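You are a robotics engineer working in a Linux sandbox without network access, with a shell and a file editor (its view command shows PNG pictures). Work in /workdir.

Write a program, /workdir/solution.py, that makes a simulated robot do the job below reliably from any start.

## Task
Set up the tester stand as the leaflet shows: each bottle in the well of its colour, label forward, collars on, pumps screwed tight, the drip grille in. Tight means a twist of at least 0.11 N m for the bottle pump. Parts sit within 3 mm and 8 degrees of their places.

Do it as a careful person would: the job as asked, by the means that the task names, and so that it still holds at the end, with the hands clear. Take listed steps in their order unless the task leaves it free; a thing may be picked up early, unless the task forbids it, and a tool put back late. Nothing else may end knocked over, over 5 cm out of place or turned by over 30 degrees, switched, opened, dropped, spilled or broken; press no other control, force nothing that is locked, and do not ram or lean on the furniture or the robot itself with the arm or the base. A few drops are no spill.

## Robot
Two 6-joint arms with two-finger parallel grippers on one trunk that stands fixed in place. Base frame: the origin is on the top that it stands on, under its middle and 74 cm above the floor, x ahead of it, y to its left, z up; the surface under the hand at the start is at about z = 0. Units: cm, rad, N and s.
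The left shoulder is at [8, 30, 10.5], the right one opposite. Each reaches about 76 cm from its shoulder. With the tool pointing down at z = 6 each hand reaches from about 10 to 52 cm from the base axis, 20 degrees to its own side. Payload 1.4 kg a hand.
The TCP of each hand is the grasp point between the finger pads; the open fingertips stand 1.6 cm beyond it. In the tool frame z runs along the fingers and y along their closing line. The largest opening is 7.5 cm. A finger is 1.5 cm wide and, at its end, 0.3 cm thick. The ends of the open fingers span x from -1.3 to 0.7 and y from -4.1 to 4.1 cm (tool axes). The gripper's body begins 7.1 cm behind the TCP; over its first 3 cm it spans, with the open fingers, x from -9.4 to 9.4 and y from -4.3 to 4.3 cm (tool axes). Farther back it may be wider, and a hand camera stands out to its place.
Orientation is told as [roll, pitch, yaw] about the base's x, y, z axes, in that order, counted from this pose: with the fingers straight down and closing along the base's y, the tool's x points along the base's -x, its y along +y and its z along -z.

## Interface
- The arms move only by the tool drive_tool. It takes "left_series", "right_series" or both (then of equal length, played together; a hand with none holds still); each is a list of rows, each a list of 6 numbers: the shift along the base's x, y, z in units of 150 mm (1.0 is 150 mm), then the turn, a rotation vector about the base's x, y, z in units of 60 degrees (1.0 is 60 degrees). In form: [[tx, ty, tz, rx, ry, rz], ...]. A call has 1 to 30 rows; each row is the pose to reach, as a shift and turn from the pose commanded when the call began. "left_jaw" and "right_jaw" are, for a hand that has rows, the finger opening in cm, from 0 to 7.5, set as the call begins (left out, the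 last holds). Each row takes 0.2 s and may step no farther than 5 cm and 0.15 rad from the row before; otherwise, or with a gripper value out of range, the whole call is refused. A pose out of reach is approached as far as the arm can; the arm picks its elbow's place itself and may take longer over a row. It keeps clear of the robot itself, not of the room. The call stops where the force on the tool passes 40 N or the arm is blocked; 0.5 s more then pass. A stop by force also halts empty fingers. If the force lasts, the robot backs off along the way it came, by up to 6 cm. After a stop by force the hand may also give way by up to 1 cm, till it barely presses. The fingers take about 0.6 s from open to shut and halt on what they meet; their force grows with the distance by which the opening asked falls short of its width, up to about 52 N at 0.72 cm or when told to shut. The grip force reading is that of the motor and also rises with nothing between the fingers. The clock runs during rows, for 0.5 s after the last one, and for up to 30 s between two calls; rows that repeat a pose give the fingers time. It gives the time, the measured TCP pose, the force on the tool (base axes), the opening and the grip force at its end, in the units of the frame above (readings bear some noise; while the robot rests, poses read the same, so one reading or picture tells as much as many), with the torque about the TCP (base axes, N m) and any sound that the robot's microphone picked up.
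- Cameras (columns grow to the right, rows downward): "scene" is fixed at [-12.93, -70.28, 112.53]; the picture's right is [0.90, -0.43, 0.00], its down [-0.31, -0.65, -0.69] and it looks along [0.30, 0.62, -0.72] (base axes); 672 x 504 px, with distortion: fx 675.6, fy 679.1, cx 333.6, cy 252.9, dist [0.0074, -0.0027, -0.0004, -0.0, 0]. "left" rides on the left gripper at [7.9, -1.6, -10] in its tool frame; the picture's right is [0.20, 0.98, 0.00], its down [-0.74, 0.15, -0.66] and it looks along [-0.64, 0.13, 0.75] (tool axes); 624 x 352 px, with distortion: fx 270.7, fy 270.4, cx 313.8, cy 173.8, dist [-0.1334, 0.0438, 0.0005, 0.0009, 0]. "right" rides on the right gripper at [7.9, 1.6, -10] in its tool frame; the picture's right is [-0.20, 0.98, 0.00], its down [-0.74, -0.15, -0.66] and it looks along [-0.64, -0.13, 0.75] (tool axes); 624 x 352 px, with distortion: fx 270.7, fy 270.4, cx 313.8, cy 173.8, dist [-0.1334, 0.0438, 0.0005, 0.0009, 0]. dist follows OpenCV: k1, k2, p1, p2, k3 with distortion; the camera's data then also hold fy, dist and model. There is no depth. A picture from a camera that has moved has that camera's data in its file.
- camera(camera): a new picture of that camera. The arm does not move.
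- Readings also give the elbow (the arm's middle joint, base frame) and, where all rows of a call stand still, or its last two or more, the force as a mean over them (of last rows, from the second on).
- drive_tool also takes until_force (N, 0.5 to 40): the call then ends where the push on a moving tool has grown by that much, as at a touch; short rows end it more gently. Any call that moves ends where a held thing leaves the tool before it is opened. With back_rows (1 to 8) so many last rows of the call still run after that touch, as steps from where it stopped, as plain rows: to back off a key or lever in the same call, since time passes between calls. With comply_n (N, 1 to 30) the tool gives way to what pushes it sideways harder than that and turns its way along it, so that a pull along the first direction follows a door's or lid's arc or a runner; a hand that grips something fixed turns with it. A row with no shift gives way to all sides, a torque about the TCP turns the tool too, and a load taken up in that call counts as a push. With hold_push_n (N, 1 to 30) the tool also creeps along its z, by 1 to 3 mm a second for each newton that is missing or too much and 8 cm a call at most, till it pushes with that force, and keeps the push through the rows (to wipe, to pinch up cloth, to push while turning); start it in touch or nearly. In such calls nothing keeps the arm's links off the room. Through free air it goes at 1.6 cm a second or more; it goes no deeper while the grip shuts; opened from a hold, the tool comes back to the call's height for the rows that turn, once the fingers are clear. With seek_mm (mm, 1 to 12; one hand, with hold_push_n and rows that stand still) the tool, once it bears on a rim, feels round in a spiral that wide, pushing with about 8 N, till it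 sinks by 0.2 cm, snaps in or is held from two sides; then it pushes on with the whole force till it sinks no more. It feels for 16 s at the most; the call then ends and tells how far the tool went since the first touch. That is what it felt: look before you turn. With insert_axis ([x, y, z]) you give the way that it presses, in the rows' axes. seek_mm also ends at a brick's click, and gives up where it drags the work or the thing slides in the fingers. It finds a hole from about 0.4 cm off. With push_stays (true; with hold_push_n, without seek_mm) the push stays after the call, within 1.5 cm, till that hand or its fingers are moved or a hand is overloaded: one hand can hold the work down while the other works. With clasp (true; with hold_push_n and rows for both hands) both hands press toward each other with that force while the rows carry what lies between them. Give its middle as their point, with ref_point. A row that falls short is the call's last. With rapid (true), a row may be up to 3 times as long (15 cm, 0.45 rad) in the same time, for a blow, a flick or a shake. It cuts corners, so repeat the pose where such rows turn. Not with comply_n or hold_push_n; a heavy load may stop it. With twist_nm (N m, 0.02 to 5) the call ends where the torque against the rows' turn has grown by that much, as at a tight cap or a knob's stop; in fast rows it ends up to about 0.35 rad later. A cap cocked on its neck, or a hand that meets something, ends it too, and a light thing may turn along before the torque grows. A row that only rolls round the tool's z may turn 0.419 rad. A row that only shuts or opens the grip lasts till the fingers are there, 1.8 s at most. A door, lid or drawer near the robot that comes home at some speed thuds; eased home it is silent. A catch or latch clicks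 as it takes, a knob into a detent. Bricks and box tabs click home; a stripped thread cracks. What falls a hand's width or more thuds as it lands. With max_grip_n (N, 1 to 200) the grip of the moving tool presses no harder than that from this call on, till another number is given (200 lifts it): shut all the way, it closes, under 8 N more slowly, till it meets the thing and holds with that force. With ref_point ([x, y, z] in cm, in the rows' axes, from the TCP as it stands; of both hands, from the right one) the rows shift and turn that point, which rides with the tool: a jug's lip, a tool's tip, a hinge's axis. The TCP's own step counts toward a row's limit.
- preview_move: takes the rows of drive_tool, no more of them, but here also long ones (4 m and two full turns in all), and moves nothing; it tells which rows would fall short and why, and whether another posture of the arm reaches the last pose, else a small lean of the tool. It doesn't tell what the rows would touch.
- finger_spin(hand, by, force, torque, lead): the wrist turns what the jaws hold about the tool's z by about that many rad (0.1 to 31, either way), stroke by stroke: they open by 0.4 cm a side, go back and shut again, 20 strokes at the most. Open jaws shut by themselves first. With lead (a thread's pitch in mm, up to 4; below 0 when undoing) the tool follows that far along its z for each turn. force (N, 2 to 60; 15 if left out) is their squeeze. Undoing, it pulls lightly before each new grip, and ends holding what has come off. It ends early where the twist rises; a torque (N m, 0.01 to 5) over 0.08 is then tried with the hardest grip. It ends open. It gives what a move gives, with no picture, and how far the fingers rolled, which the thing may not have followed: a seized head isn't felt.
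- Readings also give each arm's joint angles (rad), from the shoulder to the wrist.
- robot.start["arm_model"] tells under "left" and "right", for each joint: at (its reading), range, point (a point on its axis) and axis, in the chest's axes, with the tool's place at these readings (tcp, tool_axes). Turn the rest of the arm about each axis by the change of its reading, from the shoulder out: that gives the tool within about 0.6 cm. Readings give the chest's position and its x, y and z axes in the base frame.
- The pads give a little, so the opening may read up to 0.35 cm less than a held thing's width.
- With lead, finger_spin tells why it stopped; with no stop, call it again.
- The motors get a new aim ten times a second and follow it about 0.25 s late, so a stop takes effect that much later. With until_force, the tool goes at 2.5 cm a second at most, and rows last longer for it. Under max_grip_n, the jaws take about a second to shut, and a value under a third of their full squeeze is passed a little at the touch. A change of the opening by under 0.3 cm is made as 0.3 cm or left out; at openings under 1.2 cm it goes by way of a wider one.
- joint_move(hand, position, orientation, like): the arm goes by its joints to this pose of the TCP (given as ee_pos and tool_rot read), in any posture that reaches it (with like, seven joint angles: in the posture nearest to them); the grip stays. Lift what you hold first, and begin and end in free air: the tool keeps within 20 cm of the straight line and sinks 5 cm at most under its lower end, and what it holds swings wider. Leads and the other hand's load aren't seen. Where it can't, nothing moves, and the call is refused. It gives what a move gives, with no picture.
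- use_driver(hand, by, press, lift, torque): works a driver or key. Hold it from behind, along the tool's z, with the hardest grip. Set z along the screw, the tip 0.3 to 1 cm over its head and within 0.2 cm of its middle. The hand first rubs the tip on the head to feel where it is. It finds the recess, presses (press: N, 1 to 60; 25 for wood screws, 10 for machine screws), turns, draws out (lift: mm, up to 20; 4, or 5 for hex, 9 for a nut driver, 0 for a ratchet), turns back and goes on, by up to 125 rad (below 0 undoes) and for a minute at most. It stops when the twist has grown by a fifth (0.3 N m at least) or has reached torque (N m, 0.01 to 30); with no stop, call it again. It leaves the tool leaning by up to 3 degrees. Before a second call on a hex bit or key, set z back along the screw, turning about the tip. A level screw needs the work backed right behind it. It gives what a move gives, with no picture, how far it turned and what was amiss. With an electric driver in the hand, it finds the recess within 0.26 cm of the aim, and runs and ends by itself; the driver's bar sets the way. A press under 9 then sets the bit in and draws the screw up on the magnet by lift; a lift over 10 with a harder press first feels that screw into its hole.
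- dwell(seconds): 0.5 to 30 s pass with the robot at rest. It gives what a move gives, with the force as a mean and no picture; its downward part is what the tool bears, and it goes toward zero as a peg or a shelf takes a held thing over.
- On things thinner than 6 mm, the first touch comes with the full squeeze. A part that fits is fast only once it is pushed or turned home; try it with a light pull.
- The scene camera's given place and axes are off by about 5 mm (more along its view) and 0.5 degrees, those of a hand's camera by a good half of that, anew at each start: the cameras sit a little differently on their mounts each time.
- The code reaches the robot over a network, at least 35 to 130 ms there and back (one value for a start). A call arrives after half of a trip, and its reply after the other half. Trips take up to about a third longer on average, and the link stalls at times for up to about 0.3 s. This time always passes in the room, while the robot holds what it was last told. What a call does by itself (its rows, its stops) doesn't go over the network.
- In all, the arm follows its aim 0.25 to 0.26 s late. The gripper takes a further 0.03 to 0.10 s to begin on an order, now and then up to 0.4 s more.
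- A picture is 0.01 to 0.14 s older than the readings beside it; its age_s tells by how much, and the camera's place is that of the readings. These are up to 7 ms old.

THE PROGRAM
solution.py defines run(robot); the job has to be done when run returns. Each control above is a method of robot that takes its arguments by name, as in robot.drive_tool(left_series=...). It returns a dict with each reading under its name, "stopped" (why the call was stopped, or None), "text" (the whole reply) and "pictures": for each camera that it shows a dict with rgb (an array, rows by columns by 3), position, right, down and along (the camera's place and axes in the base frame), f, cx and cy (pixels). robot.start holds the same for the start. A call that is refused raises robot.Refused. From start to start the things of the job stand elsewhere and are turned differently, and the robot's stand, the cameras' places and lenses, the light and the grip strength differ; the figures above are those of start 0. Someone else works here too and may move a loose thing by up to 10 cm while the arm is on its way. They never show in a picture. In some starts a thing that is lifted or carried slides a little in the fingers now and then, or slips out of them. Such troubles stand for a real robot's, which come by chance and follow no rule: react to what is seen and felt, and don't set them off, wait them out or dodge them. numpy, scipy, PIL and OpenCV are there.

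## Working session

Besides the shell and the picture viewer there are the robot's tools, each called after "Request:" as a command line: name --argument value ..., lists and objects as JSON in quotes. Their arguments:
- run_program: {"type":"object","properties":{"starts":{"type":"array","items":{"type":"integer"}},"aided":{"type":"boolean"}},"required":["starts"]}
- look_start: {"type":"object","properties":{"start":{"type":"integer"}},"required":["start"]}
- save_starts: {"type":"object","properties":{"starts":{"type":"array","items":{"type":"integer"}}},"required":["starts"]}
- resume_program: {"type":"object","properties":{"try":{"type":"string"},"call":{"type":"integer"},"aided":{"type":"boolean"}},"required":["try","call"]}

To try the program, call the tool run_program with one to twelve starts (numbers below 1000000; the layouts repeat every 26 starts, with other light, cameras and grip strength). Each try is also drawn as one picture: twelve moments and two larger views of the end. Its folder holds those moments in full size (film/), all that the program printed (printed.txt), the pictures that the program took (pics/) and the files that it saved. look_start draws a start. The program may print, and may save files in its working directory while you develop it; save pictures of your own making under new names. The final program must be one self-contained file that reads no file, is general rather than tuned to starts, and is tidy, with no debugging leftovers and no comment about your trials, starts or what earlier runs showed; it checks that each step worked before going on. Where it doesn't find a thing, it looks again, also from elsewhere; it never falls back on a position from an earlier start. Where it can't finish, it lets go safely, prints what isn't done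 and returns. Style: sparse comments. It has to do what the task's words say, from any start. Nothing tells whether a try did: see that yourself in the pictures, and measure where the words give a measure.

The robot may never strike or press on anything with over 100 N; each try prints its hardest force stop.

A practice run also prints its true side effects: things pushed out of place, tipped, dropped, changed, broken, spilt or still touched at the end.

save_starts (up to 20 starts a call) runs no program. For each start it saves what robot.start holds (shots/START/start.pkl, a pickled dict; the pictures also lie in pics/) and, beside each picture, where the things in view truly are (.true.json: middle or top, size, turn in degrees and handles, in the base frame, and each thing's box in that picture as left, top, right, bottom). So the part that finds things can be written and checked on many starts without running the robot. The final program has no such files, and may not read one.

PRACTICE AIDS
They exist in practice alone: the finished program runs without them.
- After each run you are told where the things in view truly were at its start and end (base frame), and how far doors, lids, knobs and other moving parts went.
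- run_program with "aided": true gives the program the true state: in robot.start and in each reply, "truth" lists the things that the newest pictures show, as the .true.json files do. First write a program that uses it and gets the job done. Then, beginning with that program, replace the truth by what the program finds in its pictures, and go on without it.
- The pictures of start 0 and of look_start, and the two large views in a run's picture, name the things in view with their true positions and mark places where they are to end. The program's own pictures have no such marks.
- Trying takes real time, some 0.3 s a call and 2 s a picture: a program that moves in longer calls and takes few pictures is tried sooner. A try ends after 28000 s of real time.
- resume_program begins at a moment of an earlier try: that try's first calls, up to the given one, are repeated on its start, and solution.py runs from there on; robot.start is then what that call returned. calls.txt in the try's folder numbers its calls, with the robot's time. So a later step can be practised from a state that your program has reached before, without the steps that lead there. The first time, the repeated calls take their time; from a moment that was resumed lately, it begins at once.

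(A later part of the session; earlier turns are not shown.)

```bash
cd /workdir/dev; cat p9.py pa.py pb.py
```

```text
# ---------------------------------------------------------------- taking things and putting them in place

# where an opening is tried for, in units of its play: along the camera's view, and across it
BESIDE = ((0, 0), (0, 0), (-1, 0), (1, 0), (-2, 0), (2, 0), (0, 1), (0, -1))


def levelled(place, axes):
    """The place, turned about the vertical so that it matches those axes best."""
    match = axes[:2, :2] @ place[:2, :2].T
    return turned(place, math.atan2(match[1, 0] - match[0, 1], np.trace(match)) * EZ, place[:3, 3])


class Hands(Planner):
    def back_off(self, arm, distance):
        """Draws the hand back along its fingers, or as nearly so as the arm can."""
        inward = unit((BASES[arm.hand] - arm.tool[:3, 3]) * (1, 1, 0))
        ways = unit(-arm.tool[:3, 2] + np.array([0 * EZ, 0.5 * EZ, 0.4 * inward, -0.4 * inward, 2 * EZ]))
        tools = shifted(arm.tool, distance * np.r_[ways, 0.6 * ways])
        margins = arm.solve(inv(arm.error) @ tools)[1]
        arm.line(tools[np.minimum(margins, 0.01).argmax()])

    def edge_away(self, arm):
        """Takes an arm that is hemmed in a little way toward more room."""
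        room, count = self.room(arm), 200
        shifts = self.random.normal(0, 1.1, (count, 3)) + self.random.uniform(0, 3, (count, 2)) @ [EZ, -arm.tool[:3, 2]]
        q, margin = arm.solve(inv(arm.error) @ shifted(arm.tool @ pose(axes=rot(self.random.normal(0, 0.07, (count, 3)))), shifts))
        gaps = np.array([room.clearance(arm.q + share * (q - arm.q), arm.balls(), 0.5) for share in np.linspace(0, 1, 6)])
        worth = gaps[-1] + 5 * (gaps.min(0) - gaps[0]) + 3 * np.minimum(margin, 0.2) - 99 * ((margin < 0) | (travel(arm.q, q) > 6))
        if worth.max() > gaps[0, 0]:
            arm.glide([q[worth.argmax()]], 0.3)

    def watch(self, arm, picture):
        """Makes sure that the load still lies in the hand as it did; a pump that doesn't is to be put down and taken anew."""
        grip = arm.grip
        self.see_load(arm, picture)
        slid = step_between(grip, arm.grip)
        if norm(slid[:3]) > 0.8 or norm(slid[3:5]) > 0.15 or abs(slid[5]) > 0.3:
            arm.setbacks += 2 * (isinstance(arm.load, Pump) and norm(slid[3:5]) > 0.2)
            raise Trouble(f"the {arm.load} has slid in the fingers")

    def has_risen(self, bottle, picture, rise):
        """Whether a seated bottle and its collar are rather seen that much above their seats."""
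        parts = [part for part in self.seated((Bottle, Collar)) if norm((part.pose - bottle.pose)[:2, 3]) < 2]
        still, risen = (sum(Fit(part.draw, shifted(part.pose, up * EZ), [picture], (0.25, 0.25, 0.15, 0.03, 0.03, 0.02), (6, 4, 2),
                                covers=self.covers(*parts)).support for part in parts) for up in (0, rise))
        return risen > 1.2 * still + 5

    def withdraw(self, arm, shift):
        """Tells whether the load came away by that shift; a pump that has caught in its thread is lowered again."""
        for bottle in self.seated(Bottle):
            if isinstance(arm.load, Pump) and norm((arm.tool @ arm.grip)[:3, 3] - point(bottle.pose, Pump.REST * EZ)) < 1.2:
                arm.line(shifted(arm.tool, 1.3 * EZ), 4)
                if self.has_risen(bottle, self.look(arm.hand), 1.3):
                    arm.line(shifted(arm.tool, -1.5 * EZ), 3, free=False)
                    return False
                shift = np.maximum(shift[2] - 1.3, 0) * EZ
        arm.line(shifted(arm.tool, shift), 6)
        return True

    def approach(self, move):
        """Brings the open fingers round the thing, looking at it twice on the way."""
        arm, thing = move.arm, move.thing
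        self.go(arm, arm.solve(stations(thing, thing.pose @ move.grip, LIFT)[1])[0], move.opening)
        for back in (1.8, 0):
            planned = thing.pose
            if thing not in self.notice(self.look(arm.hand)) and not (thing.sure and (thing.failures > 1 or not back)):
                raise Trouble(f"the {thing} is not seen where it was")
            room, tool = self.room(arm, thing), thing.pose @ move.grip
            room.ground = self.level(thing) - 0.2
            q = arm.solve(inv(arm.error) @ tool[None])[0]
            if thing.pose[:3, 0] @ planned[:3, 0] < 0.9 and not isinstance(thing, Collar):
                raise Trouble(f"the {thing} lies otherwise than it seemed")
            if arm.solve(tool)[1] < 0.01 or room.clearance(q, gripper_balls(arm.hand, move.opening), 1)[0] < -0.05 - thing.daring:
                raise Trouble(f"the {thing} can't be taken as planned")
            arm.line(tool @ pose((0, 0, -back)), 6)
        arm.settle(tool, 0.25, weights=(1, 1, 1.5))
        if norm(point(arm.tool, PADS) - point(tool, PADS)) > 0.7:
            self.back_off(arm, thing.BACK)
            raise Trouble(f"the {arm.hand} hand doesn't get to the {thing}")

    def release(self, arm, opening):
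        back = arm.load.BACK
        arm.let_go(opening)
        self.back_off(arm, back)

    def pick(self, move):
        arm, thing = move.arm, move.thing
        thing.tried.append((arm, thing.pose @ move.grip))
        self.approach(move)
        grip = inv(arm.tool) @ thing.pose
        arm.jaws(0, thing.SQUEEZE)
        arm.load, arm.grip, arm.span, arm.sharp, arm.setbacks = thing, squeezed(thing, grip), arm.width, 0.8, 0
        arm.seized = arm.grip
        if not max(move.width - 0.45, 0.12) < arm.span < move.width + 0.45:
            self.release(arm, move.opening)
            self.doubt(thing)
            raise Trouble(f"the fingers closed to {arm.span:.1f} cm on the {thing}")
        if self.withdraw(arm, self.way_out(thing)):
            self.watch(arm, self.look(arm.hand))
        else:
            thing.seated = True
            self.release(arm, move.opening)

    def height(self, arm, seat):
        return (arm.tool @ arm.grip - seat)[2, 3]

    def hover(self, arm, target, bottle, height, within):
        """Holds the load that high over its target, as the hand's camera sees both; gives the target in the base frame."""
        thing = arm.load
        on_neck = isinstance(thing, Pump) and height < 4
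        lowest = circle(1.2, 0, 4) if bottle and height < 4 else thing.skin[thing.skin[:, 2] < thing.skin[:, 2].min() + 0.01]
        for k in range(4):
            picture = self.look(arm.hand, bottle)
            if not on_neck:
                self.watch(arm, picture)
            seat = levelled(self.stand.pose @ target, arm.tool @ arm.grip) if bottle else self.stand.pose @ target
            tool, marks = shifted(seat, height * EZ) @ inv(arm.grip), carry(arm.grip, np.r_[lowest, [4 * EZ]])
            if arm.miss(tool, marks) < within * (1 + 0.25 * k):
                break
            arm.settle(tool, 0.7 * within, marks)
        return seat

    def sink(self, arm, seat, height):
        """Lowers the load step by step, with a light push where it sticks; tells whether it got there."""
        start = self.height(arm, seat)
        for level in np.linspace(start, height, 2 + int(max(start - height, 0) / 1.5))[1:]:
            for push in (0, 0.6):
                arm.line(shifted(seat, (level - push) * EZ) @ inv(arm.grip), 3, free=False)
                behind = self.height(arm, seat) - max(level, 0)
                if not 0.35 < behind < 0.95:
                    break
            if behind > 0.42:
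                return False
        return True

    def pass_gate(self, arm, target, bottle, gate):
        """Takes the load through one opening; where it is held up, lifts it and tries beside."""
        along = unit(-arm.tool[:3, 0] * (1, 1, 0) + arm.tool[:3, 2] * (1, 1, 0)) @ self.stand.pose[:3, :3]
        seat = levelled(self.stand.pose @ target, arm.tool @ arm.grip) if bottle else self.stand.pose @ target
        for ahead, across in BESIDE:
            arm.line(shifted(seat, (gate.entry + 0.5) * EZ) @ inv(arm.grip), 4)
            offset = gate.play * (ahead * along + across * np.cross(EZ, along))
            seat = self.hover(arm, shifted(target, offset), bottle, gate.entry + 0.4, 0.5 * gate.play)
            if self.sink(arm, seat, gate.inside) or not self.withdraw(arm, (gate.entry + 0.5 - self.height(arm, seat)) * EZ):
                return seat
        arm.setbacks += 2
        raise Trouble(f"the {arm.load} doesn't go in")

    def insert(self, arm, target, bottle):
        """Takes the load to its seat, or else straight out again."""
        thing, seat = arm.load, self.stand.pose @ target
        try:
            for gate in thing.GATES:
                seat = self.pass_gate(arm, target, bottle, gate)
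            if gate.inside > thing.RELEASE + 0.2:
                self.sink(arm, seat, thing.RELEASE)
        except Trouble:
            if self.withdraw(arm, max(thing.hover - self.height(arm, seat), 0) * EZ):
                raise
        return levelled(self.stand.pose @ target, arm.tool @ arm.grip) if bottle else self.stand.pose @ target

    def put(self, move, bottle):
        """Brings the load to the move's target, a seat or a spot on the table, and lets it go there."""
        arm, thing = move.arm, move.thing
        above = shifted(self.stand.pose @ move.target, thing.hover * EZ if move.final else LIFT)
        tilt = max(thing.tilt, angle_between(above[:3, 2], EZ), 0.2) + 0.3
        self.go(arm, arm.solve(above @ inv(arm.grip))[0], upright=(arm.grip[:3, 2], tilt) if isinstance(thing, Bottle) else None)
        picture = self.look(arm.hand, bottle)
        self.watch(arm, picture)
        if move.final:
            place = self.insert(arm, move.target, bottle)
        else:
            self.notice(picture)
            place = self.stand.pose @ move.target
            if self.gaps(thing, place[None], self.standing())[0] < 0.5:
                raise Trouble(f"the spot for the {thing} is taken")
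            self.sink(arm, place, -0.7)
            arm.line(shifted(arm.tool, 0.1 * EZ), 3, free=False)
        thing.pose, thing.spread, thing.tried = place, np.diag(np.square(thing.SPREAD)) / 8, []
        self.release(arm, move.opening)
        return self.look(arm.hand, bottle)


# ---------------------------------------------------------------- screwing the pumps down

YAW_STEP, LEANS, WIDE = 5 * DEG, np.arange(0, 46, 5) * DEG, 7.3
# the grip in N, the rad a row, and the twist in N m that ends the stroke
Stroke = namedtuple("Stroke", "squeeze pace twist")
RUNNING, TIGHTENING, UNDOING = Stroke(25, 0.11, 0.15), Stroke(45, 0.035, 0.25), Stroke(45, 0.07, 0.3)


def over_head(pump, yaws, leans, lift=0.0):
    """Tool poses that have the pump's head between the pads, from above."""
    yaws, leans = np.broadcast_arrays(np.atleast_1d(yaws), leans)
    return shifted(pinching(leaning(yaws, leans), 0 * yaws, 2.35 + lift), point(pump.pose, 3 * EZ) - 3 * EZ)


def outward(arm, thing):
    return math.atan2(*(thing.centre - BASES[arm.hand])[1::-1])


def heading(arm, thing):
    """The tool's yaw, counted on from the way that the arm points."""
    return outward(arm, thing) + wrap(math.atan2(-arm.tool[0, 1], arm.tool[1, 1]) - outward(arm, thing))


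class Fitter(Hands):
    def see_pump(self, arm, pump, bottle, rolled=0.0):
        """Looks at a pump on its bottle, after the fingers have rolled that far, and counts how far it has been wound."""
        picture, before = self.look(arm.hand, bottle), yaw_of(pump.pose)
        pump.pose = levelled(bottle.pose @ pose((Pump.REST - 0.3) * EZ), pump.pose @ flat(0, 0, rolled))

        def fit():
            return Fit(pump.draw, pump.pose, [picture], (0.3, 0.3, 0.4, 0.02, 0.02, 0.02), (10, 6, 3, 2), covers=self.covers(pump))

        rough = fit()
        if rough.quality > 0.3:
            pump.pose = rough.pose @ flat(0, 0, spout_turn(picture, rough.pose, set(self.of_kind(Pump)) - {pump}))
        pump.wound -= 0.6 * rolled + wrap(yaw_of(pump.pose) - before - 0.6 * rolled)
        if rough.quality <= 0.3:
            raise Trouble("the pump is not seen on its bottle")
        pump.pose = levelled(fit().pose, pump.pose)

    def room_round(self, arm, pump, bottle, q):
        return self.room(arm, pump, bottle, alone=True).clearance(q, gripper_balls(arm.hand, WIDE))

    def stroke_for(self, arm, pump, bottle, turn):
        """The most of that turn that the arm can give the pump in one go, its fingers clear of the spout: turn, first yaw, lean."""
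        middle = outward(arm, pump)
        leans, yaws = grid(LEANS, middle - np.sign(turn) * np.arange(-28, 29) * YAW_STEP).T
        tools = over_head(pump, yaws, leans)
        q, margin = arm.solve(np.array([tools, shifted(tools, 0.6 * EZ)]))
        free = margin.min(0) > 0.04
        free[free] = self.room_round(arm, pump, bottle, q[0, free]) > 0.25
        free = free.reshape(len(LEANS), -1)
        runs = np.zeros(free.shape)
        for k in range(1, runs.shape[1]):
            runs[:, k] = (runs[:, k - 1] + YAW_STEP) * free[:, k] * free[:, k - 1]
        gaps = pump.spout_gaps(inv(pump.pose) @ tools, 2.7)
        lengths = np.minimum(runs.ravel(), min(abs(turn), 3.3)) * (gaps > 0.25)
        k = np.argmax((lengths > 0) + lengths - 0.5 * leans + 0.3 * np.minimum(gaps, 0.6)
                      - 0.02 * np.abs(yaws - middle + 0.5 * np.sign(turn) * lengths))
        return np.sign(turn) * lengths[k], yaws[k], leans[k]

    def straddle(self, arm, pump, bottle, yaw, lean):
        """Brings the open fingers round the pump's head, at that yaw and lean."""
        if norm(point(arm.tool, PADS) - point(pump.pose, 3 * EZ)) < 1.5:
            now = np.array([heading(arm, pump), angle_between(arm.tool[:3, 2], -EZ)])
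            shares = np.linspace(0, 1, 3 + int(norm((yaw, lean) - now) / 0.13))[1:]
            tools = over_head(pump, *(now + np.outer(shares, (yaw, lean) - now)).T, 0.3 * (shares < 1))
            path, margin = arm.solve(inv(arm.error) @ tools)
            if margin.min() > 0 and self.room_round(arm, pump, bottle, path).min() > 0:
                return arm.follow(path)
            self.back_off(arm, 3)
        q, margin = arm.solve(over_head(pump, yaw, lean + np.arange(5) * 0.12, 2.6))
        self.go(arm, q[np.minimum(margin, self.room_round(arm, pump, bottle, q) / 4).clip(max=0.06).argmax()], WIDE)
        self.see_pump(arm, pump, bottle)
        arm.line(over_head(pump, yaw, lean)[0], 4)

    def turn_pump(self, arm, pump, bottle, turn, stroke):
        """Gives the pump one stroke of at most that turn; tells whether the twist ended it."""
        turn, yaw, lean = self.stroke_for(arm, pump, bottle, turn)
        if not turn:
            raise Trouble(f"the {arm.hand} hand can't turn the pump")
        self.straddle(arm, pump, bottle, yaw, lean)
        self.see_pump(arm, pump, bottle)
        if pump.spout_gaps(inv(pump.pose) @ over_head(pump, yaw, lean), 2.7)[0] < 0.05:
            return False
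        arm.settle(over_head(pump, yaw, lean)[0], 0.2)
        arm.jaws(0, stroke.squeeze)
        axis, stopped = point(pump.pose, 3 * EZ), None
        if abs(arm.width - 2.7) < 0.3:
            tools = [shifted(turned(arm.tool, angle * EZ, axis), max(angle / (1 if turn < 0 else 20), -0.3) * EZ)
                     for angle in np.linspace(0, turn, 2 + int(abs(turn) / stroke.pace))[1:]]
            stopped = arm.send(arm.lead(arm.solve(inv(arm.error) @ np.array(tools))[0])[0], twist_nm=stroke.twist)
        rolled, held = heading(arm, pump) - yaw, abs(arm.width - 2.7) < 0.3
        arm.let_go(WIDE)
        self.see_pump(arm, pump, bottle, rolled)
        return held and "torque" in (stopped or "")

    def screw(self, pump, bottle):
        """Runs the pump down its thread and tightens it; one that binds early is turned back, to be begun anew."""
        arm = max(self.arms.values(), key=lambda arm: np.dot(self.stroke_for(arm, pump, bottle, -PI), (-1, 0, -1))
                  - 0.4 * arm.parked + self.random.uniform(0, pump.failures))
        stops = 0
        for _ in range(24):
            left = Pump.THREAD - pump.wound
            firm = abs(left) < 0.6 or (stops > 0 and left < 0.3 * Pump.THREAD)
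            turn = 0.9 if firm else left - 0.3 if left > 0 else PI
            stopped = self.turn_pump(arm, pump, bottle, -turn, TIGHTENING if firm else RUNNING)
            stops = stops + 1 if stopped else 0
            pump.tight = firm and stops > (1 if abs(Pump.THREAD - pump.wound) < 0.3 else 3)
            if pump.tight or stops > 3 or pump.wound > Pump.THREAD + 3 * PI:
                break
        for _ in range(5 if stops > 3 and not pump.tight else 0):
            if pump.wound > 0.3:
                self.turn_pump(arm, pump, bottle, pump.wound, UNDOING)
        self.back_off(arm, 3)
        if pump.wound > Pump.THREAD + 3 * PI and not pump.tight:
            pump.seated, pump.wound = False, 0.0
        if not pump.tight:
            raise Trouble("the pump doesn't run down its thread")


# ---------------------------------------------------------------- the job

ORDER = Grille, Bottle, Collar, Pump
COUNTS = {Grille: 1, Bottle: 4, Collar: 4, Pump: 4}
PATIENCE = 24


class Job(Fitter):
    subject = None

    def bottle_under(self, place):
        return min(self.seated(Bottle), key=lambda bottle: norm((bottle.pose - place)[:2, 3]))

    def seats(self, thing):
        """The thing's places in the finished stand that are still empty."""
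        if isinstance(thing, Grille):
            places = hinge(2, np.array([0, PI]), Stand.TROUGH)
        elif isinstance(thing, Bottle):
            places = pose(Stand.WELLS[[self.stand.colours.index(thing.colour)]])
        else:
            taken = [point(inv(self.stand.pose), other.centre) for other in self.seated(type(thing))]
            places = np.concatenate([hinge(2, np.arange(24) * PI / 12, well + (Pump.REST if isinstance(thing, Pump) else Bottle.SHOULDER) * EZ)
                                     for well in Stand.WELLS if all(abs(other[0] - well[0]) > 3 for other in taken)])
        return self.stand.pose @ places

    def due(self):
        """The kind of thing that the leaflet wants next."""
        return next((kind for kind in ORDER if len(self.seated(kind)) < COUNTS[kind]), None)

    def move_for(self, thing):
        unread = isinstance(thing, Bottle) and thing.label < LEGIBLE
        return self.plan(thing, self.seats(thing), aside=unread or not isinstance(thing, self.due()))

    def choose(self):
        """The cheapest move for a thing that is due, else for a thing that is in its way."""
        things = [thing for thing in self.loose() if isinstance(thing, self.due()) and thing.sure]
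        tried = list(things)
        while things:
            moves = [move for move in map(self.move_for, things) if move]
            if moves:
                return min(moves, key=lambda move: move.cost)
            needed = [(thing, np.r_[[thing.pose], self.seats(thing)[::6] if isinstance(thing, self.due()) else [thing.pose]]) for thing in things]
            for near in (0.4, 3.0):
                things = [other for other in self.loose(*tried) if other.sure
                          and any(self.gaps(thing, places, [other]).min() < near for thing, places in needed)]
                if things:
                    break
            tried += things
        for thing in tried:
            thing.failures += 1
            if thing.failures % 3 == 0:
                self.doubt(thing)
        return None

    def in_seat(self, thing, picture):
        """Whether the picture shows the thing in the seat that its pose names, and where it is; None if it isn't seen."""
        seat, covers = thing.pose, self.covers(thing)
        starts = [align_grille(picture, seat) if isinstance(thing, Grille) else seat]
        if not isinstance(thing, Grille):
            starts += [nudged(seat, np.r_[0, 0, thing.GATES[-1].entry, tilt]) for tilt in circle(0.15, 0, 4)]
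        fits = [fit_thing(thing, picture, [start], (0.4, 0.4, 0.5, 0.1, 0.1, 0.1), 0.6, covers, start) for start in starts]
        fit = max(fits, key=lambda fit: fit.support * (1.15 if fit is fits[0] else 1))
        marks = thing.skin[thing.skin[:, 2] >= 0]
        off = carry(fit.pose, marks) - carry(levelled(seat, fit.pose) if isinstance(thing, (Collar, Pump)) else seat, marks)
        if fit.quality < 0.3 or fit.support < 6:
            return None, seat
        return bool(np.abs(off[:, 2]).max() < thing.PROUD and norm(off[:, :2].mean(0)) < thing.ASTRAY), fit.pose

    def confirm(self, thing, picture=None):
        """Tells whether the thing is in its seat, looking from elsewhere too if it doesn't seem so; else notes where it is."""
        bottle = self.bottle_under(thing.pose) if isinstance(thing, (Collar, Pump)) else None
        marks = carry(thing.pose, thing.skin[thing.skin[:, 2] >= 0][::3] * 1.2) + 0.4 * EZ
        thing.seated, visited, found = True, [], []
        for _ in range(3):
            if picture is None:
                arm, q = self.best_view(self.arms.values(), marks, lambda scales, _: np.minimum(scales, 14) ** 2, visited)
                visited.append(q)
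                self.go(arm, q, 7.5)
                picture = self.look(arm.hand, bottle)
            seated, place = self.in_seat(thing, picture)
            if seated and isinstance(thing, Pump):
                thing.pose = levelled(thing.pose, place @ flat(0, 0, spout_turn(picture, place, set(self.of_kind(Pump)) - {thing})))
            if seated:
                return True
            picture = None
            found += [place] * (seated is not None)
            if len(found) == 2:
                break
        if found:
            thing.pose, thing.seated = found[-1], False
        else:
            self.doubt(thing)
        return False

    def deliver(self, thing):
        move = self.move_for(thing) if self.holder(thing).setbacks < 3 else None
        move = move or self.plan(thing, self.seats(thing), aside=True)
        if not move:
            raise Trouble(f"there is no place for the {thing} as it is held")
        bottle = self.bottle_under(self.stand.pose @ move.target) if move.final and isinstance(thing, (Collar, Pump)) else None
        picture = self.put(move, bottle)
        if not move.final:
            if thing not in self.notice(picture) or (isinstance(thing, Bottle) and thing.label < LEGIBLE):
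                self.doubt(thing)
        elif not self.confirm(thing, picture):
            raise Trouble(f"the {thing} is not in its seat")

    def undone(self):
        counts = {f"{kind.__name__.lower()}(s) not in place": COUNTS[kind] - len(self.seated(kind)) for kind in ORDER}
        counts["pump(s) not tight"] = sum(not pump.tight for pump in self.seated(Pump))
        return {what: count for what, count in counts.items() if count}

    def step(self):
        """Puts down the thing that is held, or screws down a pump, or takes the next thing."""
        self.subject = next((arm.load for arm in self.arms.values() if arm.load), None)
        if self.subject:
            return self.deliver(self.subject)
        self.subject = next((pump for pump in self.seated(Pump) if not pump.tight), None)
        if self.subject:
            return self.screw(self.subject, self.bottle_under(self.subject.pose))
        if any(kind in (Bottle, self.due()) for kind, _ in self.missing()):
            self.park_both()
            self.notice(self.look("scene"))
            self.search(Bottle, self.due(), pictures=6)
        move = self.choose()
        if not move:
            self.look_again()
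            raise Trouble(f"no {self.due().__name__.lower()} can be taken")
        self.subject = move.thing
        self.pick(move)

    def park_both(self):
        for arm in sorted(self.arms.values(), key=lambda arm: arm.parked):
            self.park(arm)

    def look_again(self):
        """Looks for what is missing, in the empty seats too."""
        kind = self.due()
        self.search(*ORDER, pictures=8)
        for colour in [colour for other, colour in self.missing() if other is kind]:
            for place in self.seats(kind(np.eye(4), colour))[::24]:
                thing = kind(place, colour)
                if (kind, colour) in self.missing() and self.confirm(thing):
                    thing.sure, thing.merit = True, 10.0
                    self.things.append(thing)

    def regain(self, arm):
        """The load has slipped: what still hangs in the fingers is to be put down near by, what is gone is to be looked for."""
        thing, pads = arm.load, point(arm.tool, PADS)
        if arm.width < 0.6 or (isinstance(thing, Bottle) and pads[2] < Bottle.MOUTH + 1):
            thing.pose = flat(*pads[:2]) @ thing.resting()
            self.doubt(thing)
            return self.release(arm, 7.5)
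        if isinstance(thing, Bottle) and arm.width < 2.5:
            arm.grip = arm.seized = inv(arm.tool) @ flat(*pads[:2], yaw_of(arm.tool @ arm.grip), pads[2] - 10.6)
        arm.span, arm.sharp, arm.setbacks = arm.width, 1.0, arm.setbacks + 3
        self.see_load(arm, self.look(arm.hand))

    def recover(self, trouble):
        """Takes note of what went wrong, and of what has left the fingers."""
        if self.subject:
            self.subject.failures += 1
            if self.subject.failures % 4 == 0 and self.subject in self.loose():
                self.doubt(self.subject)
        for arm in self.arms.values():
            arm.setbacks += 1
            if arm.load and abs(arm.width - arm.span) > min(0.25, 0.5 * arm.span):
                self.regain(arm)
        if isinstance(trouble, HemmedIn):
            self.edge_away(trouble.arm)

    def attempt(self, action, tries=1):
        """Tells whether the action went through, at one of so many tries."""
        mishaps = Trouble, ValueError, self.robot.Refused
        for _ in range(tries):
            try:
                action()
                return True
            except mishaps as trouble:
                print(trouble)
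                with contextlib.suppress(*mishaps):
                    self.recover(trouble)
        return False

    def work(self):
        """Goes on step by step for as long as the job gets nearer to its end."""
        fewest, patience = math.inf, PATIENCE
        while self.undone() and patience:
            self.attempt(self.step)
            left = sum(self.undone().values()) + COUNTS[Pump] - len(self.seated(Pump))
            fewest, patience = min(left, fewest), PATIENCE if left < fewest else patience - 1

    def review(self):
        """The grille is the one part that nothing holds down."""
        for grille in self.seated(Grille):
            self.confirm(grille)

    def finish(self):
        """Puts down what is still held and takes both hands clear."""
        for arm in self.arms.values():
            if arm.load:
                arm.setbacks += 3
                self.deliver(arm.load)
        self.park_both()


def run(robot):
    job = Job(robot)
    if job.attempt(job.get_bearings, 2) and job.attempt(job.calibrate_both, 4):
        job.attempt(lambda: job.search(*ORDER), 3)
        job.work()
        if not job.undone():
            job.attempt(job.review, 2)
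            job.work()
        job.attempt(job.finish, 10)
    for what, count in job.undone().items():
        print(f"Not done: {count} {what}")
    if not job.undone():
        print("The tester stand is set up.")
```

```bash
cd /workdir/dev; cat p6.py p4.py dv.py e7.py
```

```text
# ---------------------------------------------------------------- the robot in its room

def posture_pool(hand, count=2500):
    """Postures spread over the space above the table, with the tool between straight down and level."""
    random = np.random.default_rng(1)
    swing, out, z, turn = (random.uniform(*ends, 12 * count) for ends in ((-2.4, 2.4), (12, 62), (14, 36), (-2.1, 2.1)))
    swing *= np.where(np.arange(len(swing)) % 2, 1.0, 0.6)
    lean = np.c_[random.normal(0, 0.35, len(z)), -random.uniform(-0.45, 1.15, len(z)), 0 * z]
    tools = hinge(2, swing, BASES[hand] * (1, 1, 0)) @ pose(np.c_[out, 0 * z, z], rot(lean) @ leaning(turn, 0 * z))
    q, margin = inverse(hand, tools)
    return q[margin > 0.14][:count]


def has_flats(thing, grip):
    """Whether the pads lie on flat sides of the thing, not on a round part."""
    return isinstance(thing, Grille) or (isinstance(thing, Bottle) and point(inv(grip), PADS)[2] < Bottle.SHOULDER)


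def squeezed(thing, grip):
    """The thing's pose in the tool's frame once the pads have centred it and squared it up."""
    closing = grip[1, :3] * (1, 1, 0)
    closing = closing * (np.abs(closing) == np.abs(closing).max()) if has_flats(thing, grip) else closing
    grip = turned(grip, np.cross(grip[:3, :3] @ unit(closing), EY), PADS)
    return shifted(grip, -grip[1, 3] * EY)


def in_grip(thing, tool, grip, slide):
    """How a held thing may lie otherwise than thought: it slides along the pads, swings between them, spins."""
    place = tool @ grip
    arm = place[:3, 3] - point(tool, PADS)
    skew = 0.008 + 0.08 * slide * isinstance(thing, Pump)
    sizes = np.array([slide, 0.05, slide, skew, 0.25 * slide, skew])
    spin = 0 if has_flats(thing, grip) or isinstance(thing, Collar) else 0.03 + 0.2 * slide
    ways = [np.r_[axis, 0, 0, 0] for axis in tool[:3, :3].T] + [np.r_[np.cross(axis, arm), axis] for axis in tool[:3, :3].T]
    ways = np.c_[np.array(ways).T * sizes, np.r_[0, 0, 0, spin * place[:3, 2]]]
    return ways @ ways.T


class Rig:
    """The arms and cameras, and what is known of the things round them."""

    def __init__(self, robot):
        self.robot, self.calibration = robot, Calibration({})
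        self.arms = {hand: Arm(robot, hand, self.calibration) for hand in HANDS}
        self.pools = {hand: posture_pool(hand) for hand in HANDS}
        self.stand, self.fixtures, self.things = None, [], []
        for camera, data in robot.start["pictures"].items():
            mount = Picture(data).given
            self.calibration.given[camera] = inv(self.arms[camera].shown) @ mount if camera in HANDS else mount

    def other(self, arm):
        return self.arms["right" if arm.hand == "left" else "left"]

    def standing(self, *without):
        held = [arm.load for arm in self.arms.values()]
        return [t for t in [self.stand] + self.fixtures + self.things if t and t not in held and t not in without]

    def seated(self, kind):
        return [thing for thing in self.things if isinstance(thing, kind) and thing.seated]

    def room(self, arm, *without, alone=False):
        other = self.other(arm)
        balls = [MAST, np.array([(*BASES[other.hand][:2], z, 6.5) for z in (3, 11)])]
        if not alone:
            balls.append(arm_balls(other.hand, other.q, other.balls()[::2] + (0, 0, 0, 1.2)))
        all_bottles_known = sum(isinstance(thing, Bottle) and thing.merit > 1 for thing in self.things) == len(COLOURS)
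        return Room(arm.hand, self.standing(*without), balls, 0.0 if all_bottles_known or alone else 10.3)

    def covers(self, *without):
        held = [s for arm in self.arms.values() if arm.load and arm.load not in without for s in arm.load.solids(arm.tool @ arm.grip)]
        return Covers([s for thing in self.standing(*without) if thing.sure for s in thing.solids()] + held)

    def develop(self, camera, data):
        picture, arm = Picture(data, camera), self.arms.get(camera)
        if arm:
            reading, _ = inverse(camera, picture.given @ inv(self.calibration.given[camera]))
            arm.reading = reading if np.abs(reading - arm.reading).max() < 0.02 else arm.reading
            picture.q, picture.width, picture.pose = arm.reading, arm.width, self.calibration.mount(camera)
            for cloud in finger_clouds(arm.width):
                picture.hide(cloud, 3)
            picture.hidden[296:] = picture.hidden[282:, 170:450] = 1
        picture.pose = self.calibration.camera(camera, picture.q)
        picture.hide_balls(MAST, 1)
        for each in self.arms.values():
            picture.hide(corners(block(5, 5, 0, 11, 5, flat(*BASES[each.hand][:2]))), 1)
            balls = arm_balls(each.hand, each.q, gripper_balls(each.hand, each.width)[-24:])
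            picture.hide_balls(balls[:8] if each is arm else balls, 2)
            if each is not arm:
                for cloud in finger_clouds(each.width):
                    picture.hide(carry(each.tool, cloud), 4)
        return picture

    def offset_of(self, bottle, picture, spread):
        """How far off its place a seated bottle's neck seems in the picture, going by its neighbours and the collars too."""
        parts = [(part, self.covers(part)) for part in self.standing()
                 if part.seated and isinstance(part, (Bottle, Collar)) and picture.shows(picture.project(carry(part.pose, part.skin))).any()]
        neck = bottle.pose @ pose(10.5 * EZ)

        def draw(edges):
            for part, covers in parts:
                edges.include(part.draw, inv(neck) @ part.pose, 1.0 if part is bottle else 0.4,
                              lambda eye, points: ~covers.block(point(neck, eye), carry(neck, points)))

        best = None
        for start in shifted(neck, np.outer([0, 1, -1], 1.2 * spread * EZ)):
            fit = Fit(draw, start, [picture], np.repeat([spread, 0.005], 3), (9, 5, 3, 2, 2), neck)
            best = fit if best is None or fit.support > 1.05 * best.support else best
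            if best.quality > 0.7:
                break
        return (best.pose - neck)[:3, 3] * (best.quality > 0.35 and best.support > 12)

    def look(self, camera, bottle=None):
        """A new picture; where it shows the stand, or that seated bottle, it tells where the camera and its hand truly are."""
        picture, arm = self.develop(camera, self.robot.camera(camera=camera)["pictures"][camera]), self.arms.get(camera)
        placed = self.stand and self.calibration.see_stand(picture, self.stand.draw, self.covers(self.stand))
        if placed:
            shift, self.stand.pose = self.calibration.stand() @ inv(self.stand.pose), self.calibration.stand()
            for thing in self.standing(self.stand):
                thing.pose = shift @ thing.pose
        if arm:
            reckoned = picture.pose[:3, 3]
            picture.pose = picture.pose if placed else arm.error @ picture.pose
            if bottle:
                drift = picture.pose[:3, 3] - self.offset_of(bottle, picture, 0.15 if placed else 0.35) - reckoned
                picture.pose = pose(reckoned + unit(drift) * min(norm(drift), 0.8), picture.pose[:3, :3])
            picture.tool = picture.pose @ inv(self.calibration.mount(camera))
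            arm.error = picture.tool @ inv(forward(camera, arm.q))
        return picture

    def see_load(self, arm, picture):
        """Finds how the held thing lies in the hand, where it may have slid or swung; tells whether it was seen there."""
        thing, tool, covers = arm.load, picture.tool, self.covers(arm.load)
        thing.pose = tool @ arm.grip

        def fit(grip, slide, reaches):
            return Fit(thing.draw, tool @ grip, [picture], in_grip(thing, tool, grip, slide), np.minimum(reaches, thing.FINEST), covers=covers)

        def worth(fit):
            """A pump that is tilted toward the camera looks much like one that is tilted away."""
            return fit.support - 50 * isinstance(thing, Pump) * angle_between(fit.pose[:3, 2], (tool @ arm.seized)[:3, 2])

        best, starts = fit(arm.seized, 0.07, (4, 3, 2, 2)), [arm.seized]
        if best.quality < 0.85 * arm.sharp:
            swing, down = min(0.45, 3 / norm(thing.skin).max()), -tool[2, :3] * (1, 0, 1)
            starts = [shifted(turned(arm.seized, swing * share * EY, PADS), slide * down)
                      for share, slide in grid([-1, -0.5, 0, 0.5, 1], [0, 0.7, 1.5][:2 + isinstance(thing, Bottle)])]
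            if isinstance(thing, Grille):
                starts = [squeezed(thing, inv(tool) @ align_grille(picture, tool @ start)) for start in starts[::2]]
        other = max((fit(start, 0.35, (12, 7, 4, 3, 2)) for start in starts), key=worth)
        moved = worth(other) > 1.1 * best.support + 2 and other.quality > 0.4
        if moved:
            best, grip = other, inv(tool) @ other.pose
            arm.seized = grip if isinstance(thing, Pump) else squeezed(thing, grip)
        seen = best.quality > 0.3 and best.support > 8
        if seen and moved and isinstance(thing, Grille):
            shift = pose((count_slots(picture, best.pose, covers) or 0) * EX)
            if abs(shift[0, 3]) < 3:
                best.pose, arm.seized = best.pose @ shift, arm.seized @ shift
        if seen:
            arm.grip, arm.sharp = inv(tool) @ best.pose, best.quality if moved else max(best.quality, 0.9 * arm.sharp)
        thing.pose = tool @ arm.grip
        return seen

    def go(self, arm, goal, jaw=None, upright=None):
        """Takes the arm to a posture, clear of everything, with the other arm out of the way."""
        self.park(self.other(arm))
        self.steer(arm, goal, jaw, upright)

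    def steer(self, arm, goal, jaw=None, upright=None):
        balls = arm.balls() if jaw is None or abs(jaw - arm.width) < 1 else np.r_[finger_balls(jaw)[::2], arm.balls()]
        way = route(self.room(arm), arm.q, goal, balls, self.pools[arm.hand], upright)
        if way is None:
            raise HemmedIn(arm)
        arm.error, arm.parked = np.eye(4), False
        arm.glide(way, jaw=jaw)

    def resting(self, arm, swing):
        outward = hinge(2, swing * np.sign(BASES[arm.hand][1]), BASES[arm.hand] * (1, 1, 0))
        return arm.solve(outward @ pose((25, 0, 21), leaning([0], [0.3])[0]))[0]

    def park(self, arm):
        if not arm.parked:
            postures = np.array([self.resting(arm, swing) for swing in (0.8, 1.2, 0.4, 1.6)])
            self.steer(arm, postures[self.room(arm).clearance(postures, arm.balls()).round(1).argmax()])
            arm.parked = True


# ---------------------------------------------------------------- keeping clear

FAR = 4.0
MAST = np.array([(0, 0, 2, 6.0)] + [(-0.25 * z, 0, z, 4.0) for z in range(6, 60, 5)])


def distance_to(solid, points):
    d = np.abs((points - solid.frame[:3, 3]) @ solid.frame[:3, :3]) - solid.half
    x, y = d[..., 0] + solid.radius, d[..., 1] + solid.radius
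    side = np.hypot(np.maximum(x, 0), np.maximum(y, 0)) + np.minimum(np.maximum(x, y), 0) - solid.radius
    return np.hypot(np.maximum(side, 0), np.maximum(d[..., 2], 0)) + np.minimum(np.maximum(side, d[..., 2]), 0)


class Room:
    """What one arm has to keep clear of: things, and the balls of the mast and the other arm."""

    def __init__(self, hand, things, balls, ground=0.0):
        self.hand, self.balls, self.ground = hand, balls, ground
        self.solids = [(solid, thing.MARGIN * (k == 0)) for thing in things for k, solid in enumerate(thing.solids())]

    def gaps(self, balls):
        """For each set of balls, the least distance to anything but the table, up to FAR."""
        shape, balls = balls.shape[:-1], balls.reshape(-1, 4)
        gaps = np.full(len(balls), FAR)
        low, high = (balls[:, :3] - balls[:, 3:] - FAR).T.copy(), (balls[:, :3] + balls[:, 3:] + FAR).T.copy()

        def near(centre, size):
            a, b = centre - size, centre + size
            k = np.flatnonzero((low[2] < b[2]) & (low[1] < b[1]) & (high[1] > a[1]))
            return k[(low[0, k] < b[0]) & (high[0, k] > a[0])]

        for solid, margin in self.solids:
            k = near(solid.frame[:3, 3], np.abs(solid.frame[:3, :3]) @ solid.half)
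            if len(k):
                gaps[k] = np.minimum(gaps[k], distance_to(solid, balls[k, :3]) - balls[k, 3] - margin)
        for group in self.balls:
            a, b = (group[:, :3] - group[:, 3:]).min(0), (group[:, :3] + group[:, 3:]).max(0)
            k = near((a + b) / 2, (b - a) / 2)
            if len(k):
                gaps[k] = np.minimum(gaps[k], (cdist(balls[k, :3], group[:, :3]) - group[:, 3]).min(1) - balls[k, 3])
        return gaps.reshape(shape).min(-1)

    def clearance(self, q, at_tool, table=0.0):
        """The arm's least distance to the room and to itself; the table counts as that much farther unless it is hit."""
        if not len(q):
            return np.zeros(0)
        balls = arm_balls(self.hand, q, at_tool)
        own = sum(map(len, LINK_BALLS.values()))
        hand = balls[:, own:]
        column = np.hypot(norm(hand[..., :2] - BASES[self.hand][:2]), np.maximum(hand[..., 2] - 12, 0)) - 7.3 - hand[..., 3]
        folded = norm(hand[:, ::3, None, :3] - balls[:, None, :8, :3]) - hand[:, ::3, None, 3] - balls[:, None, :8, 3]
        tip = forward(self.hand, q)[:, None, :3, 3]
        balls[..., 3] += 0.04 * np.clip(norm(balls[..., :3] - tip) - 3, 0, 25)
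        floor = (balls[:, own - 5:, 2] - balls[:, own - 5:, 3]).min(1) - self.ground
        return np.min([self.gaps(balls), floor + table * (floor > -0.05), column.min(1), folded.min((1, 2)) + 0.5], 0)


def travel(a, b):
    """Roughly how many rows it takes from one posture to another."""
    return norm((b - a) * (11, 10, 9, 7, 7, 6))


def route(room, start, goal, at_tool, pool, upright=None):
    """Postures that lead clear of the room from start to goal, high up where that is no long way round."""
    hand = room.hand
    ends = room.clearance(np.array([start, goal]), at_tool, 0.5)

    def between(a, b):
        return a + (b - a) * np.linspace(0, 1, 3 + int(2.2 * travel(a, b)))[:, None]

    def passable(q):
        tools = forward(hand, q)
        grown = [gap - 0.25 + 0.12 * travel(end, q) for gap, end in zip(ends, (start, goal))]
        good = room.clearance(q, at_tool, 0.5) >= np.minimum(2.2, np.minimum(*grown))
        return good if upright is None else good & (tools[:, 2, :3] @ upright[0] > math.cos(upright[1]))

    raised = [end + (0, -lift, bend, pitch, 0, 0) for end in (start, goal)
              for lift, bend, pitch in ((0.12, 0, 0.1), (0.25, 0, 0.1), (0.3, -0.15, 0.1), (0.45, 0.1, 0.1), (0.5, -0.2, 0.2))]
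    raised += [(a + b) / 2 for a, b in zip(raised[:5], raised[5:])]
    nearest = pool[np.argsort(travel(start, pool) + travel(goal, pool))]
    for count in (6, 60, 160):
        nodes = np.r_[raised, nearest[:3 * count:3]]
        nodes = nodes[slack(nodes) > 0.1]
        nodes = np.r_[[start, goal], nodes[passable(nodes)] if len(nodes) else nodes]
        heights = [carry(forward(hand, nodes[:, None] * share + nodes * (1 - share)), at_tool[::9, :3])[..., 2].min(-1)
                   for share in (0.17, 0.5, 0.83)]
        cost = travel(nodes[:, None], nodes) * (1 + 0.15 * np.clip(13 - np.array(heights), 0, 13).mean(0)) + 3
        known = set()
        for _ in range(40 + count):
            before = dijkstra(cost, indices=0, return_predecessors=True)[1]
            if before[1] < 0:
                break
            way = [1]
            while way[0]:
                way.insert(0, before[way[0]])
            for a, b in zip(way, way[1:]):
                if (a, b) not in known and not passable(between(nodes[a], nodes[b])).all():
                    cost[a, b] = cost[b, a] = np.inf
                    break
                known.add((a, b))
            else:
                return nodes[way[1:]]
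    return None


# ---------------------------------------------------------------- driving an arm

class Trouble(Exception):
    """A step did not work; it is looked at and tried anew."""


class HemmedIn(Trouble):
    def __init__(self, arm):
        super().__init__(f"the {arm.hand} arm finds no free way")
        self.arm = arm


class Arm:
    """Joint angles are true ones unless they are called readings; the aim is what the motors are reckoned to be told."""

    def __init__(self, robot, hand, calibration):
        self.robot, self.hand, self.calibration = robot, hand, calibration
        self.read(robot.start)
        self.aim, self.lost, self.sharp, self.setbacks = self.reading.copy(), True, 1.0, 0
        self.load, self.grip, self.seized, self.span = None, np.eye(4), np.eye(4), 0.0
        self.error, self.parked = np.eye(4), False

    def read(self, reply):
        self.reply, hand = reply, self.hand
        self.shown = pose(reply[hand + "_ee_pos"], Rotation.from_euler("xyz", reply[hand + "_tool_rot"]).as_matrix() @ TOOL_DOWN)
        self.reading = inverse(hand, self.shown)[0]
        joints = joints_read(hand, reply[hand + "_joint angles"])
        if np.abs(self.reading - joints).max() > 0.02:
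            self.reading = joints
        self.width = reply[hand + "_gripper_width"]

    @property
    def zeros(self):
        return self.calibration.zeros(self.hand)

    @property
    def q(self):
        return self.reading + self.zeros

    @property
    def tool(self):
        return self.error @ forward(self.hand, self.q)

    def solve(self, tools):
        return inverse(self.hand, tools, self.zeros)

    def balls(self, width=None):
        balls = gripper_balls(self.hand, self.width if width is None else width)
        if self.load is None:
            return balls
        return np.r_[balls, np.c_[carry(self.grip, self.load.skin), np.zeros(len(self.load.skin))]]

    def friction(self, q):
        """How far each joint stays behind its aim; the shoulder's share grows with the weight that it bears."""
        frames = links(self.hand, q)
        lever = sum(share * norm(frames[k][..., :2, 3] - BASES[self.hand][:2]) for k, share in ((2, 0.18), (3, 0.36), (5, 0.36), (6, 0.1)))
        out = np.tile([0.0055, 0, 0.014, 0.0125, 0.0145, 0.012], (len(q), 1))
        out[:, 1] = 0.0008 * np.maximum(lever - 4, 6)
        return out

    def send(self, aims, jaw=None, **options):
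        aims = list(np.clip(aims, LOWER + 0.003, UPPER - 0.003))
        chain, k = [self.aim] + aims, 0
        while k < len(chain) - 1:
            step = displacement(*forward(self.hand, chain[k:k + 2]))
            if norm(step[:3]) > 4.9 or norm(step[3:]) > 0.147:
                chain.insert(k + 1, (chain[k] + chain[k + 1]) / 2)
            else:
                k += 1
        if jaw is not None:
            options[self.hand + "_jaw"] = float(np.clip(jaw, 0, 7.5))
        for part in np.array_split(chain[1:], (len(chain) + 28) // 30):
            rows = displacement(forward(self.hand, self.aim), forward(self.hand, part)) / np.repeat([15, PI / 3], 3)
            self.read(self.robot.drive_tool(**{self.hand + "_series": rows.tolist()}, **options))
            self.aim = part[-1]
            if self.reply["stopped"]:
                self.aim, self.lost = self.reading.copy(), True
                return self.reply["stopped"]
        return None

    def lead(self, path):
        """The aims for a path of postures: past each by what the joints' friction takes."""
        path = np.array(path) - self.zeros
        senses, sense = [], np.zeros(6)
        for step in np.diff(np.r_[[self.reading], path], axis=0):
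            sense = np.where(np.abs(step) > 0.0012 / min(len(path), 4), np.sign(step), sense)
            senses.append(sense)
        return path + self.friction(path) * np.array(senses), sense

    def follow(self, path, free=True, **options):
        """Drives through postures, one a row; in free air, where it ends tells what the aim truly is."""
        aims, sense = self.lead(path)
        stopped = self.send(np.r_[aims, aims[-1:]], **options)
        if stopped:
            raise Trouble(f"the {self.hand} arm was stopped: {stopped}")
        if free:
            lag, friction = self.aim - self.reading, self.friction(self.reading[None])[0]
            short = np.where(sense != 0, lag - friction * sense, lag - np.clip(lag, -friction, friction))
            self.aim = self.aim - short * np.where(self.lost | (np.abs(short) > 0.011), 0.9, 0.45)
            self.lost = False

    def glide(self, postures, pace=1.0, **options):
        path = [self.q]
        for q in postures:
            tools = forward(self.hand, path[-1] + (q - path[-1]) * np.linspace(0, 1, 9)[:, None])
            steps = displacement(tools[:-1], tools[1:])
            rows = 8 * max(norm(steps[:, :3]).max() / 4.6, norm(steps[:, 3:]).max() / 0.138)
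            rows = max(rows, np.abs(q - path[-1]).max() / 0.2) / pace
            path += list(np.linspace(path[-1], q, 2 + int(rows))[1:]) + [q]
        self.follow(path[1:-1], **options)

    def line(self, tool, speed=8.0, **options):
        """Drives straight to a pose of the tool, at that many cm a second."""
        step = displacement(self.tool, tool)
        rows = 1 + int(5 * max(norm(step[:3]), 20 * norm(step[3:])) / speed)
        path, margin = self.solve(inv(self.error) @ blend(self.tool, tool, np.arange(1, rows + 1) / rows))
        if margin.min() < -0.03:
            raise Trouble(f"the {self.hand} arm can't reach so far")
        self.follow(path, **options)

    def miss(self, tool, marks, weights=(1, 1, 0.4)):
        """How far the worst of some points of the tool is from where that pose has it."""
        return norm((carry(self.tool, marks) - carry(tool, marks)) * weights).max()

    def settle(self, tool, within, marks=np.outer([-3, 1], EZ), weights=(1, 1, 0.4)):
        for _ in range(4):
            if self.miss(tool, marks, weights) < within:
                break
            self.line(tool)

    def jaws(self, width, force=200):
        if self.send([self.aim], width, max_grip_n=force):
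            raise Trouble(f"the {self.hand} fingers were stopped")

    def let_go(self, width):
        self.load = None
        if self.send([self.aim], width, max_grip_n=200):
            self.jaws(width)
        self.aim, self.lost = self.reading.copy(), True
import pickle as _pk, time as _time, traceback as _tb
np.set_printoptions(precision=3,suppress=True,linewidth=170)
LOG=[]; RIG=[]
def rel(T,G):
    d=step_between(G,T); return '(%.2f %.2f %.2f|%.1f %.1f %.1f)'%(*d[:3],*(d[3:]/DEG))
def snap(r): return [(type(t).__name__,t.colour,t.pose.copy(),t.sure,t.seated,float(t.merit)) for t in [r.stand]+r.fixtures+r.things if t]
class Proxy:
    def __init__(s,robot): s._r=robot; s.start=robot.start; s.Refused=robot.Refused; s.n=0; s.t=0; s.calls=[]; s.truth=None
    def __getattr__(s,k):
        f=getattr(s._r,k)
        def g(**kw):
            if LOG and 'things' not in LOG[-1] and RIG: LOG[-1]['things']=snap(RIG[0])
            o=f(**kw); s.n+=1; s.t=o.get('time',s.t); s.truth=o.get('truth',getattr(s,'truth',None))
            s.calls.append((s.n,k,{a:b for a,b in kw.items() if 'series' not in a},{a:b for a,b in o.items() if a not in('pictures','truth','arm_model')},{h:a.aim.copy() for h,a in RIG[0].arms.items()} if RIG else None))
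            return o
        return g
_look=Rig.look
def _lk(self,camera,*a):
    if not RIG: RIG.append(self)
    n=len(self.calibration.sightings); p=_look(self,camera,*a)
    LOG.append(dict(n=self.robot.n,cam=camera,pose=p.pose.copy(),tool=p.tool,q=p.q,width=p.width,hidden=np.packbits(p.hidden>.5),stand=len(self.calibration.sightings)>n,x=self.calibration.x.copy(),truth=self.robot.truth,grip={h:a.grip.copy() for h,a in self.arms.items() if a.load}))
    return p
Rig.look=_lk
def say(*a): print('#%d'%RIG[0].robot.n if RIG else '#',*a)
def dump():
    if LOG and RIG: LOG[-1].setdefault('things',snap(RIG[0]))
    _pk.dump(dict(pics=LOG,calls=RIG[0].robot.calls if RIG else []),open('log.pkl','wb'))
def save_state(r,name):
    def plain(o): return {k:v for k,v in o.__dict__.items() if k not in('calibration','robot','skin','load','reply','tried')}
    _pk.dump(dict(n=r.robot.n,cal=plain(r.calibration),arms={h:plain(a) for h,a in r.arms.items()},things=[(type(t).__name__,plain(t)) for t in [r.stand]+r.fixtures+r.things],
      blanks={h:{k:v for k,v in b.__dict__.items() if k in('hidden','pose','focal','centre','dist')} for h,b in r.blanks.items()},cells=r.cells,scanned=r.scanned,bare=r.bare),open(name,'wb'))
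def load_state(r,path):
    d=_pk.load(open(path,'rb')); r.calibration.__dict__.update(d['cal']); r.robot.n=d['n']; r.cells,r.scanned=d['cells'],d['scanned']; RIG.append(r); r.bare=d.get("bare",0.)
    for h,a in r.arms.items(): a.__dict__.update(d['arms'][h])
    for h,b in d['blanks'].items(): r.blanks[h]=Picture.__new__(Picture); r.blanks[h].__dict__.update(b)
    L=[]
    for k,v in d['things']: t=globals()[k](v['pose']); t.__dict__.update(v); L.append(t)
    r.stand,r.fixtures,r.things=L[0],L[1:4],L[4:]
def extra(a): return [l for l in a.reply['text'].split('\n') if not l.startswith(('left','right','time','chest'))]
def wrapm(cls,name,pre=None,post=None):
    f=getattr(cls,name)
    def g(self,*a,**k):
        c=pre(self,*a,**k) if pre else None
        o=f(self,*a,**k)
        if post: post(self,o,c,*a,**k)
        return o
    setattr(cls,name,g)
def desc(m): return '%s %s cost %.1f lean %.0f open %.1f %s'%(m.thing,m.arm.hand,m.cost,math.asin(np.clip(-m.grip[2,0],-1,1))/DEG,m.opening,'FINAL' if m.final else 'spot %s'%m.target[:2,3].round())
wrapm(Hands,'pick',lambda s,m:say('PICK',desc(m),m.thing.pose[:3,3].round(),'t %.0f'%s.robot.t),lambda s,o,c,m:say('  held w %.2f q %.2f'%(m.arm.width,m.arm.sharp),rel(inv(m.arm.grip),m.grip)))
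wrapm(Hands,'put',lambda s,m,b:say('PUT',desc(m),'t %.0f'%s.robot.t))
wrapm(Rig,'see_load',lambda s,a,p:a.grip,lambda s,o,g,a,p:(not o or norm(step_between(g,a.grip)*(1,1,1,9,9,9))>.45) and say('  load',o,'q %.2f'%a.sharp,rel(a.grip,g)))
wrapm(Hands,'hover',None,lambda s,o,c,a,t,b,h,w:say('  hover',rel(a.tool@a.grip,shifted(o,h*EZ)),'S' if LOG[-1]['stand'] else '','err',rel(a.tool,forward(a.hand,a.q))))
wrapm(Hands,'sink',None,lambda s,o,c,a,seat,h:say('  sink %.1f'%h,o,rel(a.tool@a.grip,seat),a.reply[a.hand+'_contact_force']))
wrapm(Job,'in_seat',None,lambda s,o,c,t,p:say('  SEAT',t,o[0],rel(o[1],t.pose)))
wrapm(Job,'work',lambda s:(say('work',s.robot.t,[(k.__name__,c) for k,c in s.missing()]),s.__dict__.get('saved') or save_state(s,'s0.pkl'),setattr(s,'saved',1)))
wrapm(Lookout,'doubt',lambda s,t:say('  doubt',t,t.pose[:3,3].round()))
wrapm(Job,'recover',lambda s,e:say('TROUBLE',str(e)[:110],'' if isinstance(e,Trouble) else 'CRASH '+_tb.format_exc()[-700:]))
def steps(r,n,until=lambda:False):
    bad=0
    for _ in range(n):
        if until() or not r.undone() or bad>5: break
        try: r.step()
        except Trouble as e: r.recover(e); bad+=1
def tp(r,p):
    T=[t for t in (r.robot.truth or []) if 'pump' in t['name']]
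    if not T: return ''
    t=min(T,key=lambda t:norm(np.array(t['centre'])-p.centre)); return 'TRUE %s yaw %s tilt %s'%(t['centre'],t['yaw'],t['tilt'])
wrapm(Fitter,'turn_pump',None,lambda s,o,c,a,p,b,t,k:say('  turn',a.hand[0],'%.0f'%(t/DEG),k.twist,o,'wound %.0f'%(p.wound/DEG),'seen %.0f'%(wrap(yaw_of(p.pose)+PI/2)/DEG),tp(s,p)))
import sys as _sys, io as _io
_run=run
def run(robot):
    out=_sys.stdout; _sys.stdout=buf=_io.StringIO(); t0=_time.time(); c0=_time.process_time(); p=Proxy(robot)
    try: _run(p)
    except Exception: print('CRASH',_tb.format_exc()[-900:])
    _sys.stdout=out; s=buf.getvalue(); open('out.txt','w').write(s)
    print(s.strip().split('\n')[-1][:200],'troubles',s.count('TROUBLE'),'crash',s.count('CRASH'),'t %d wall %d cpu %d'%(p.t,_time.time()-t0,_time.process_time()-c0))
    dump()
```

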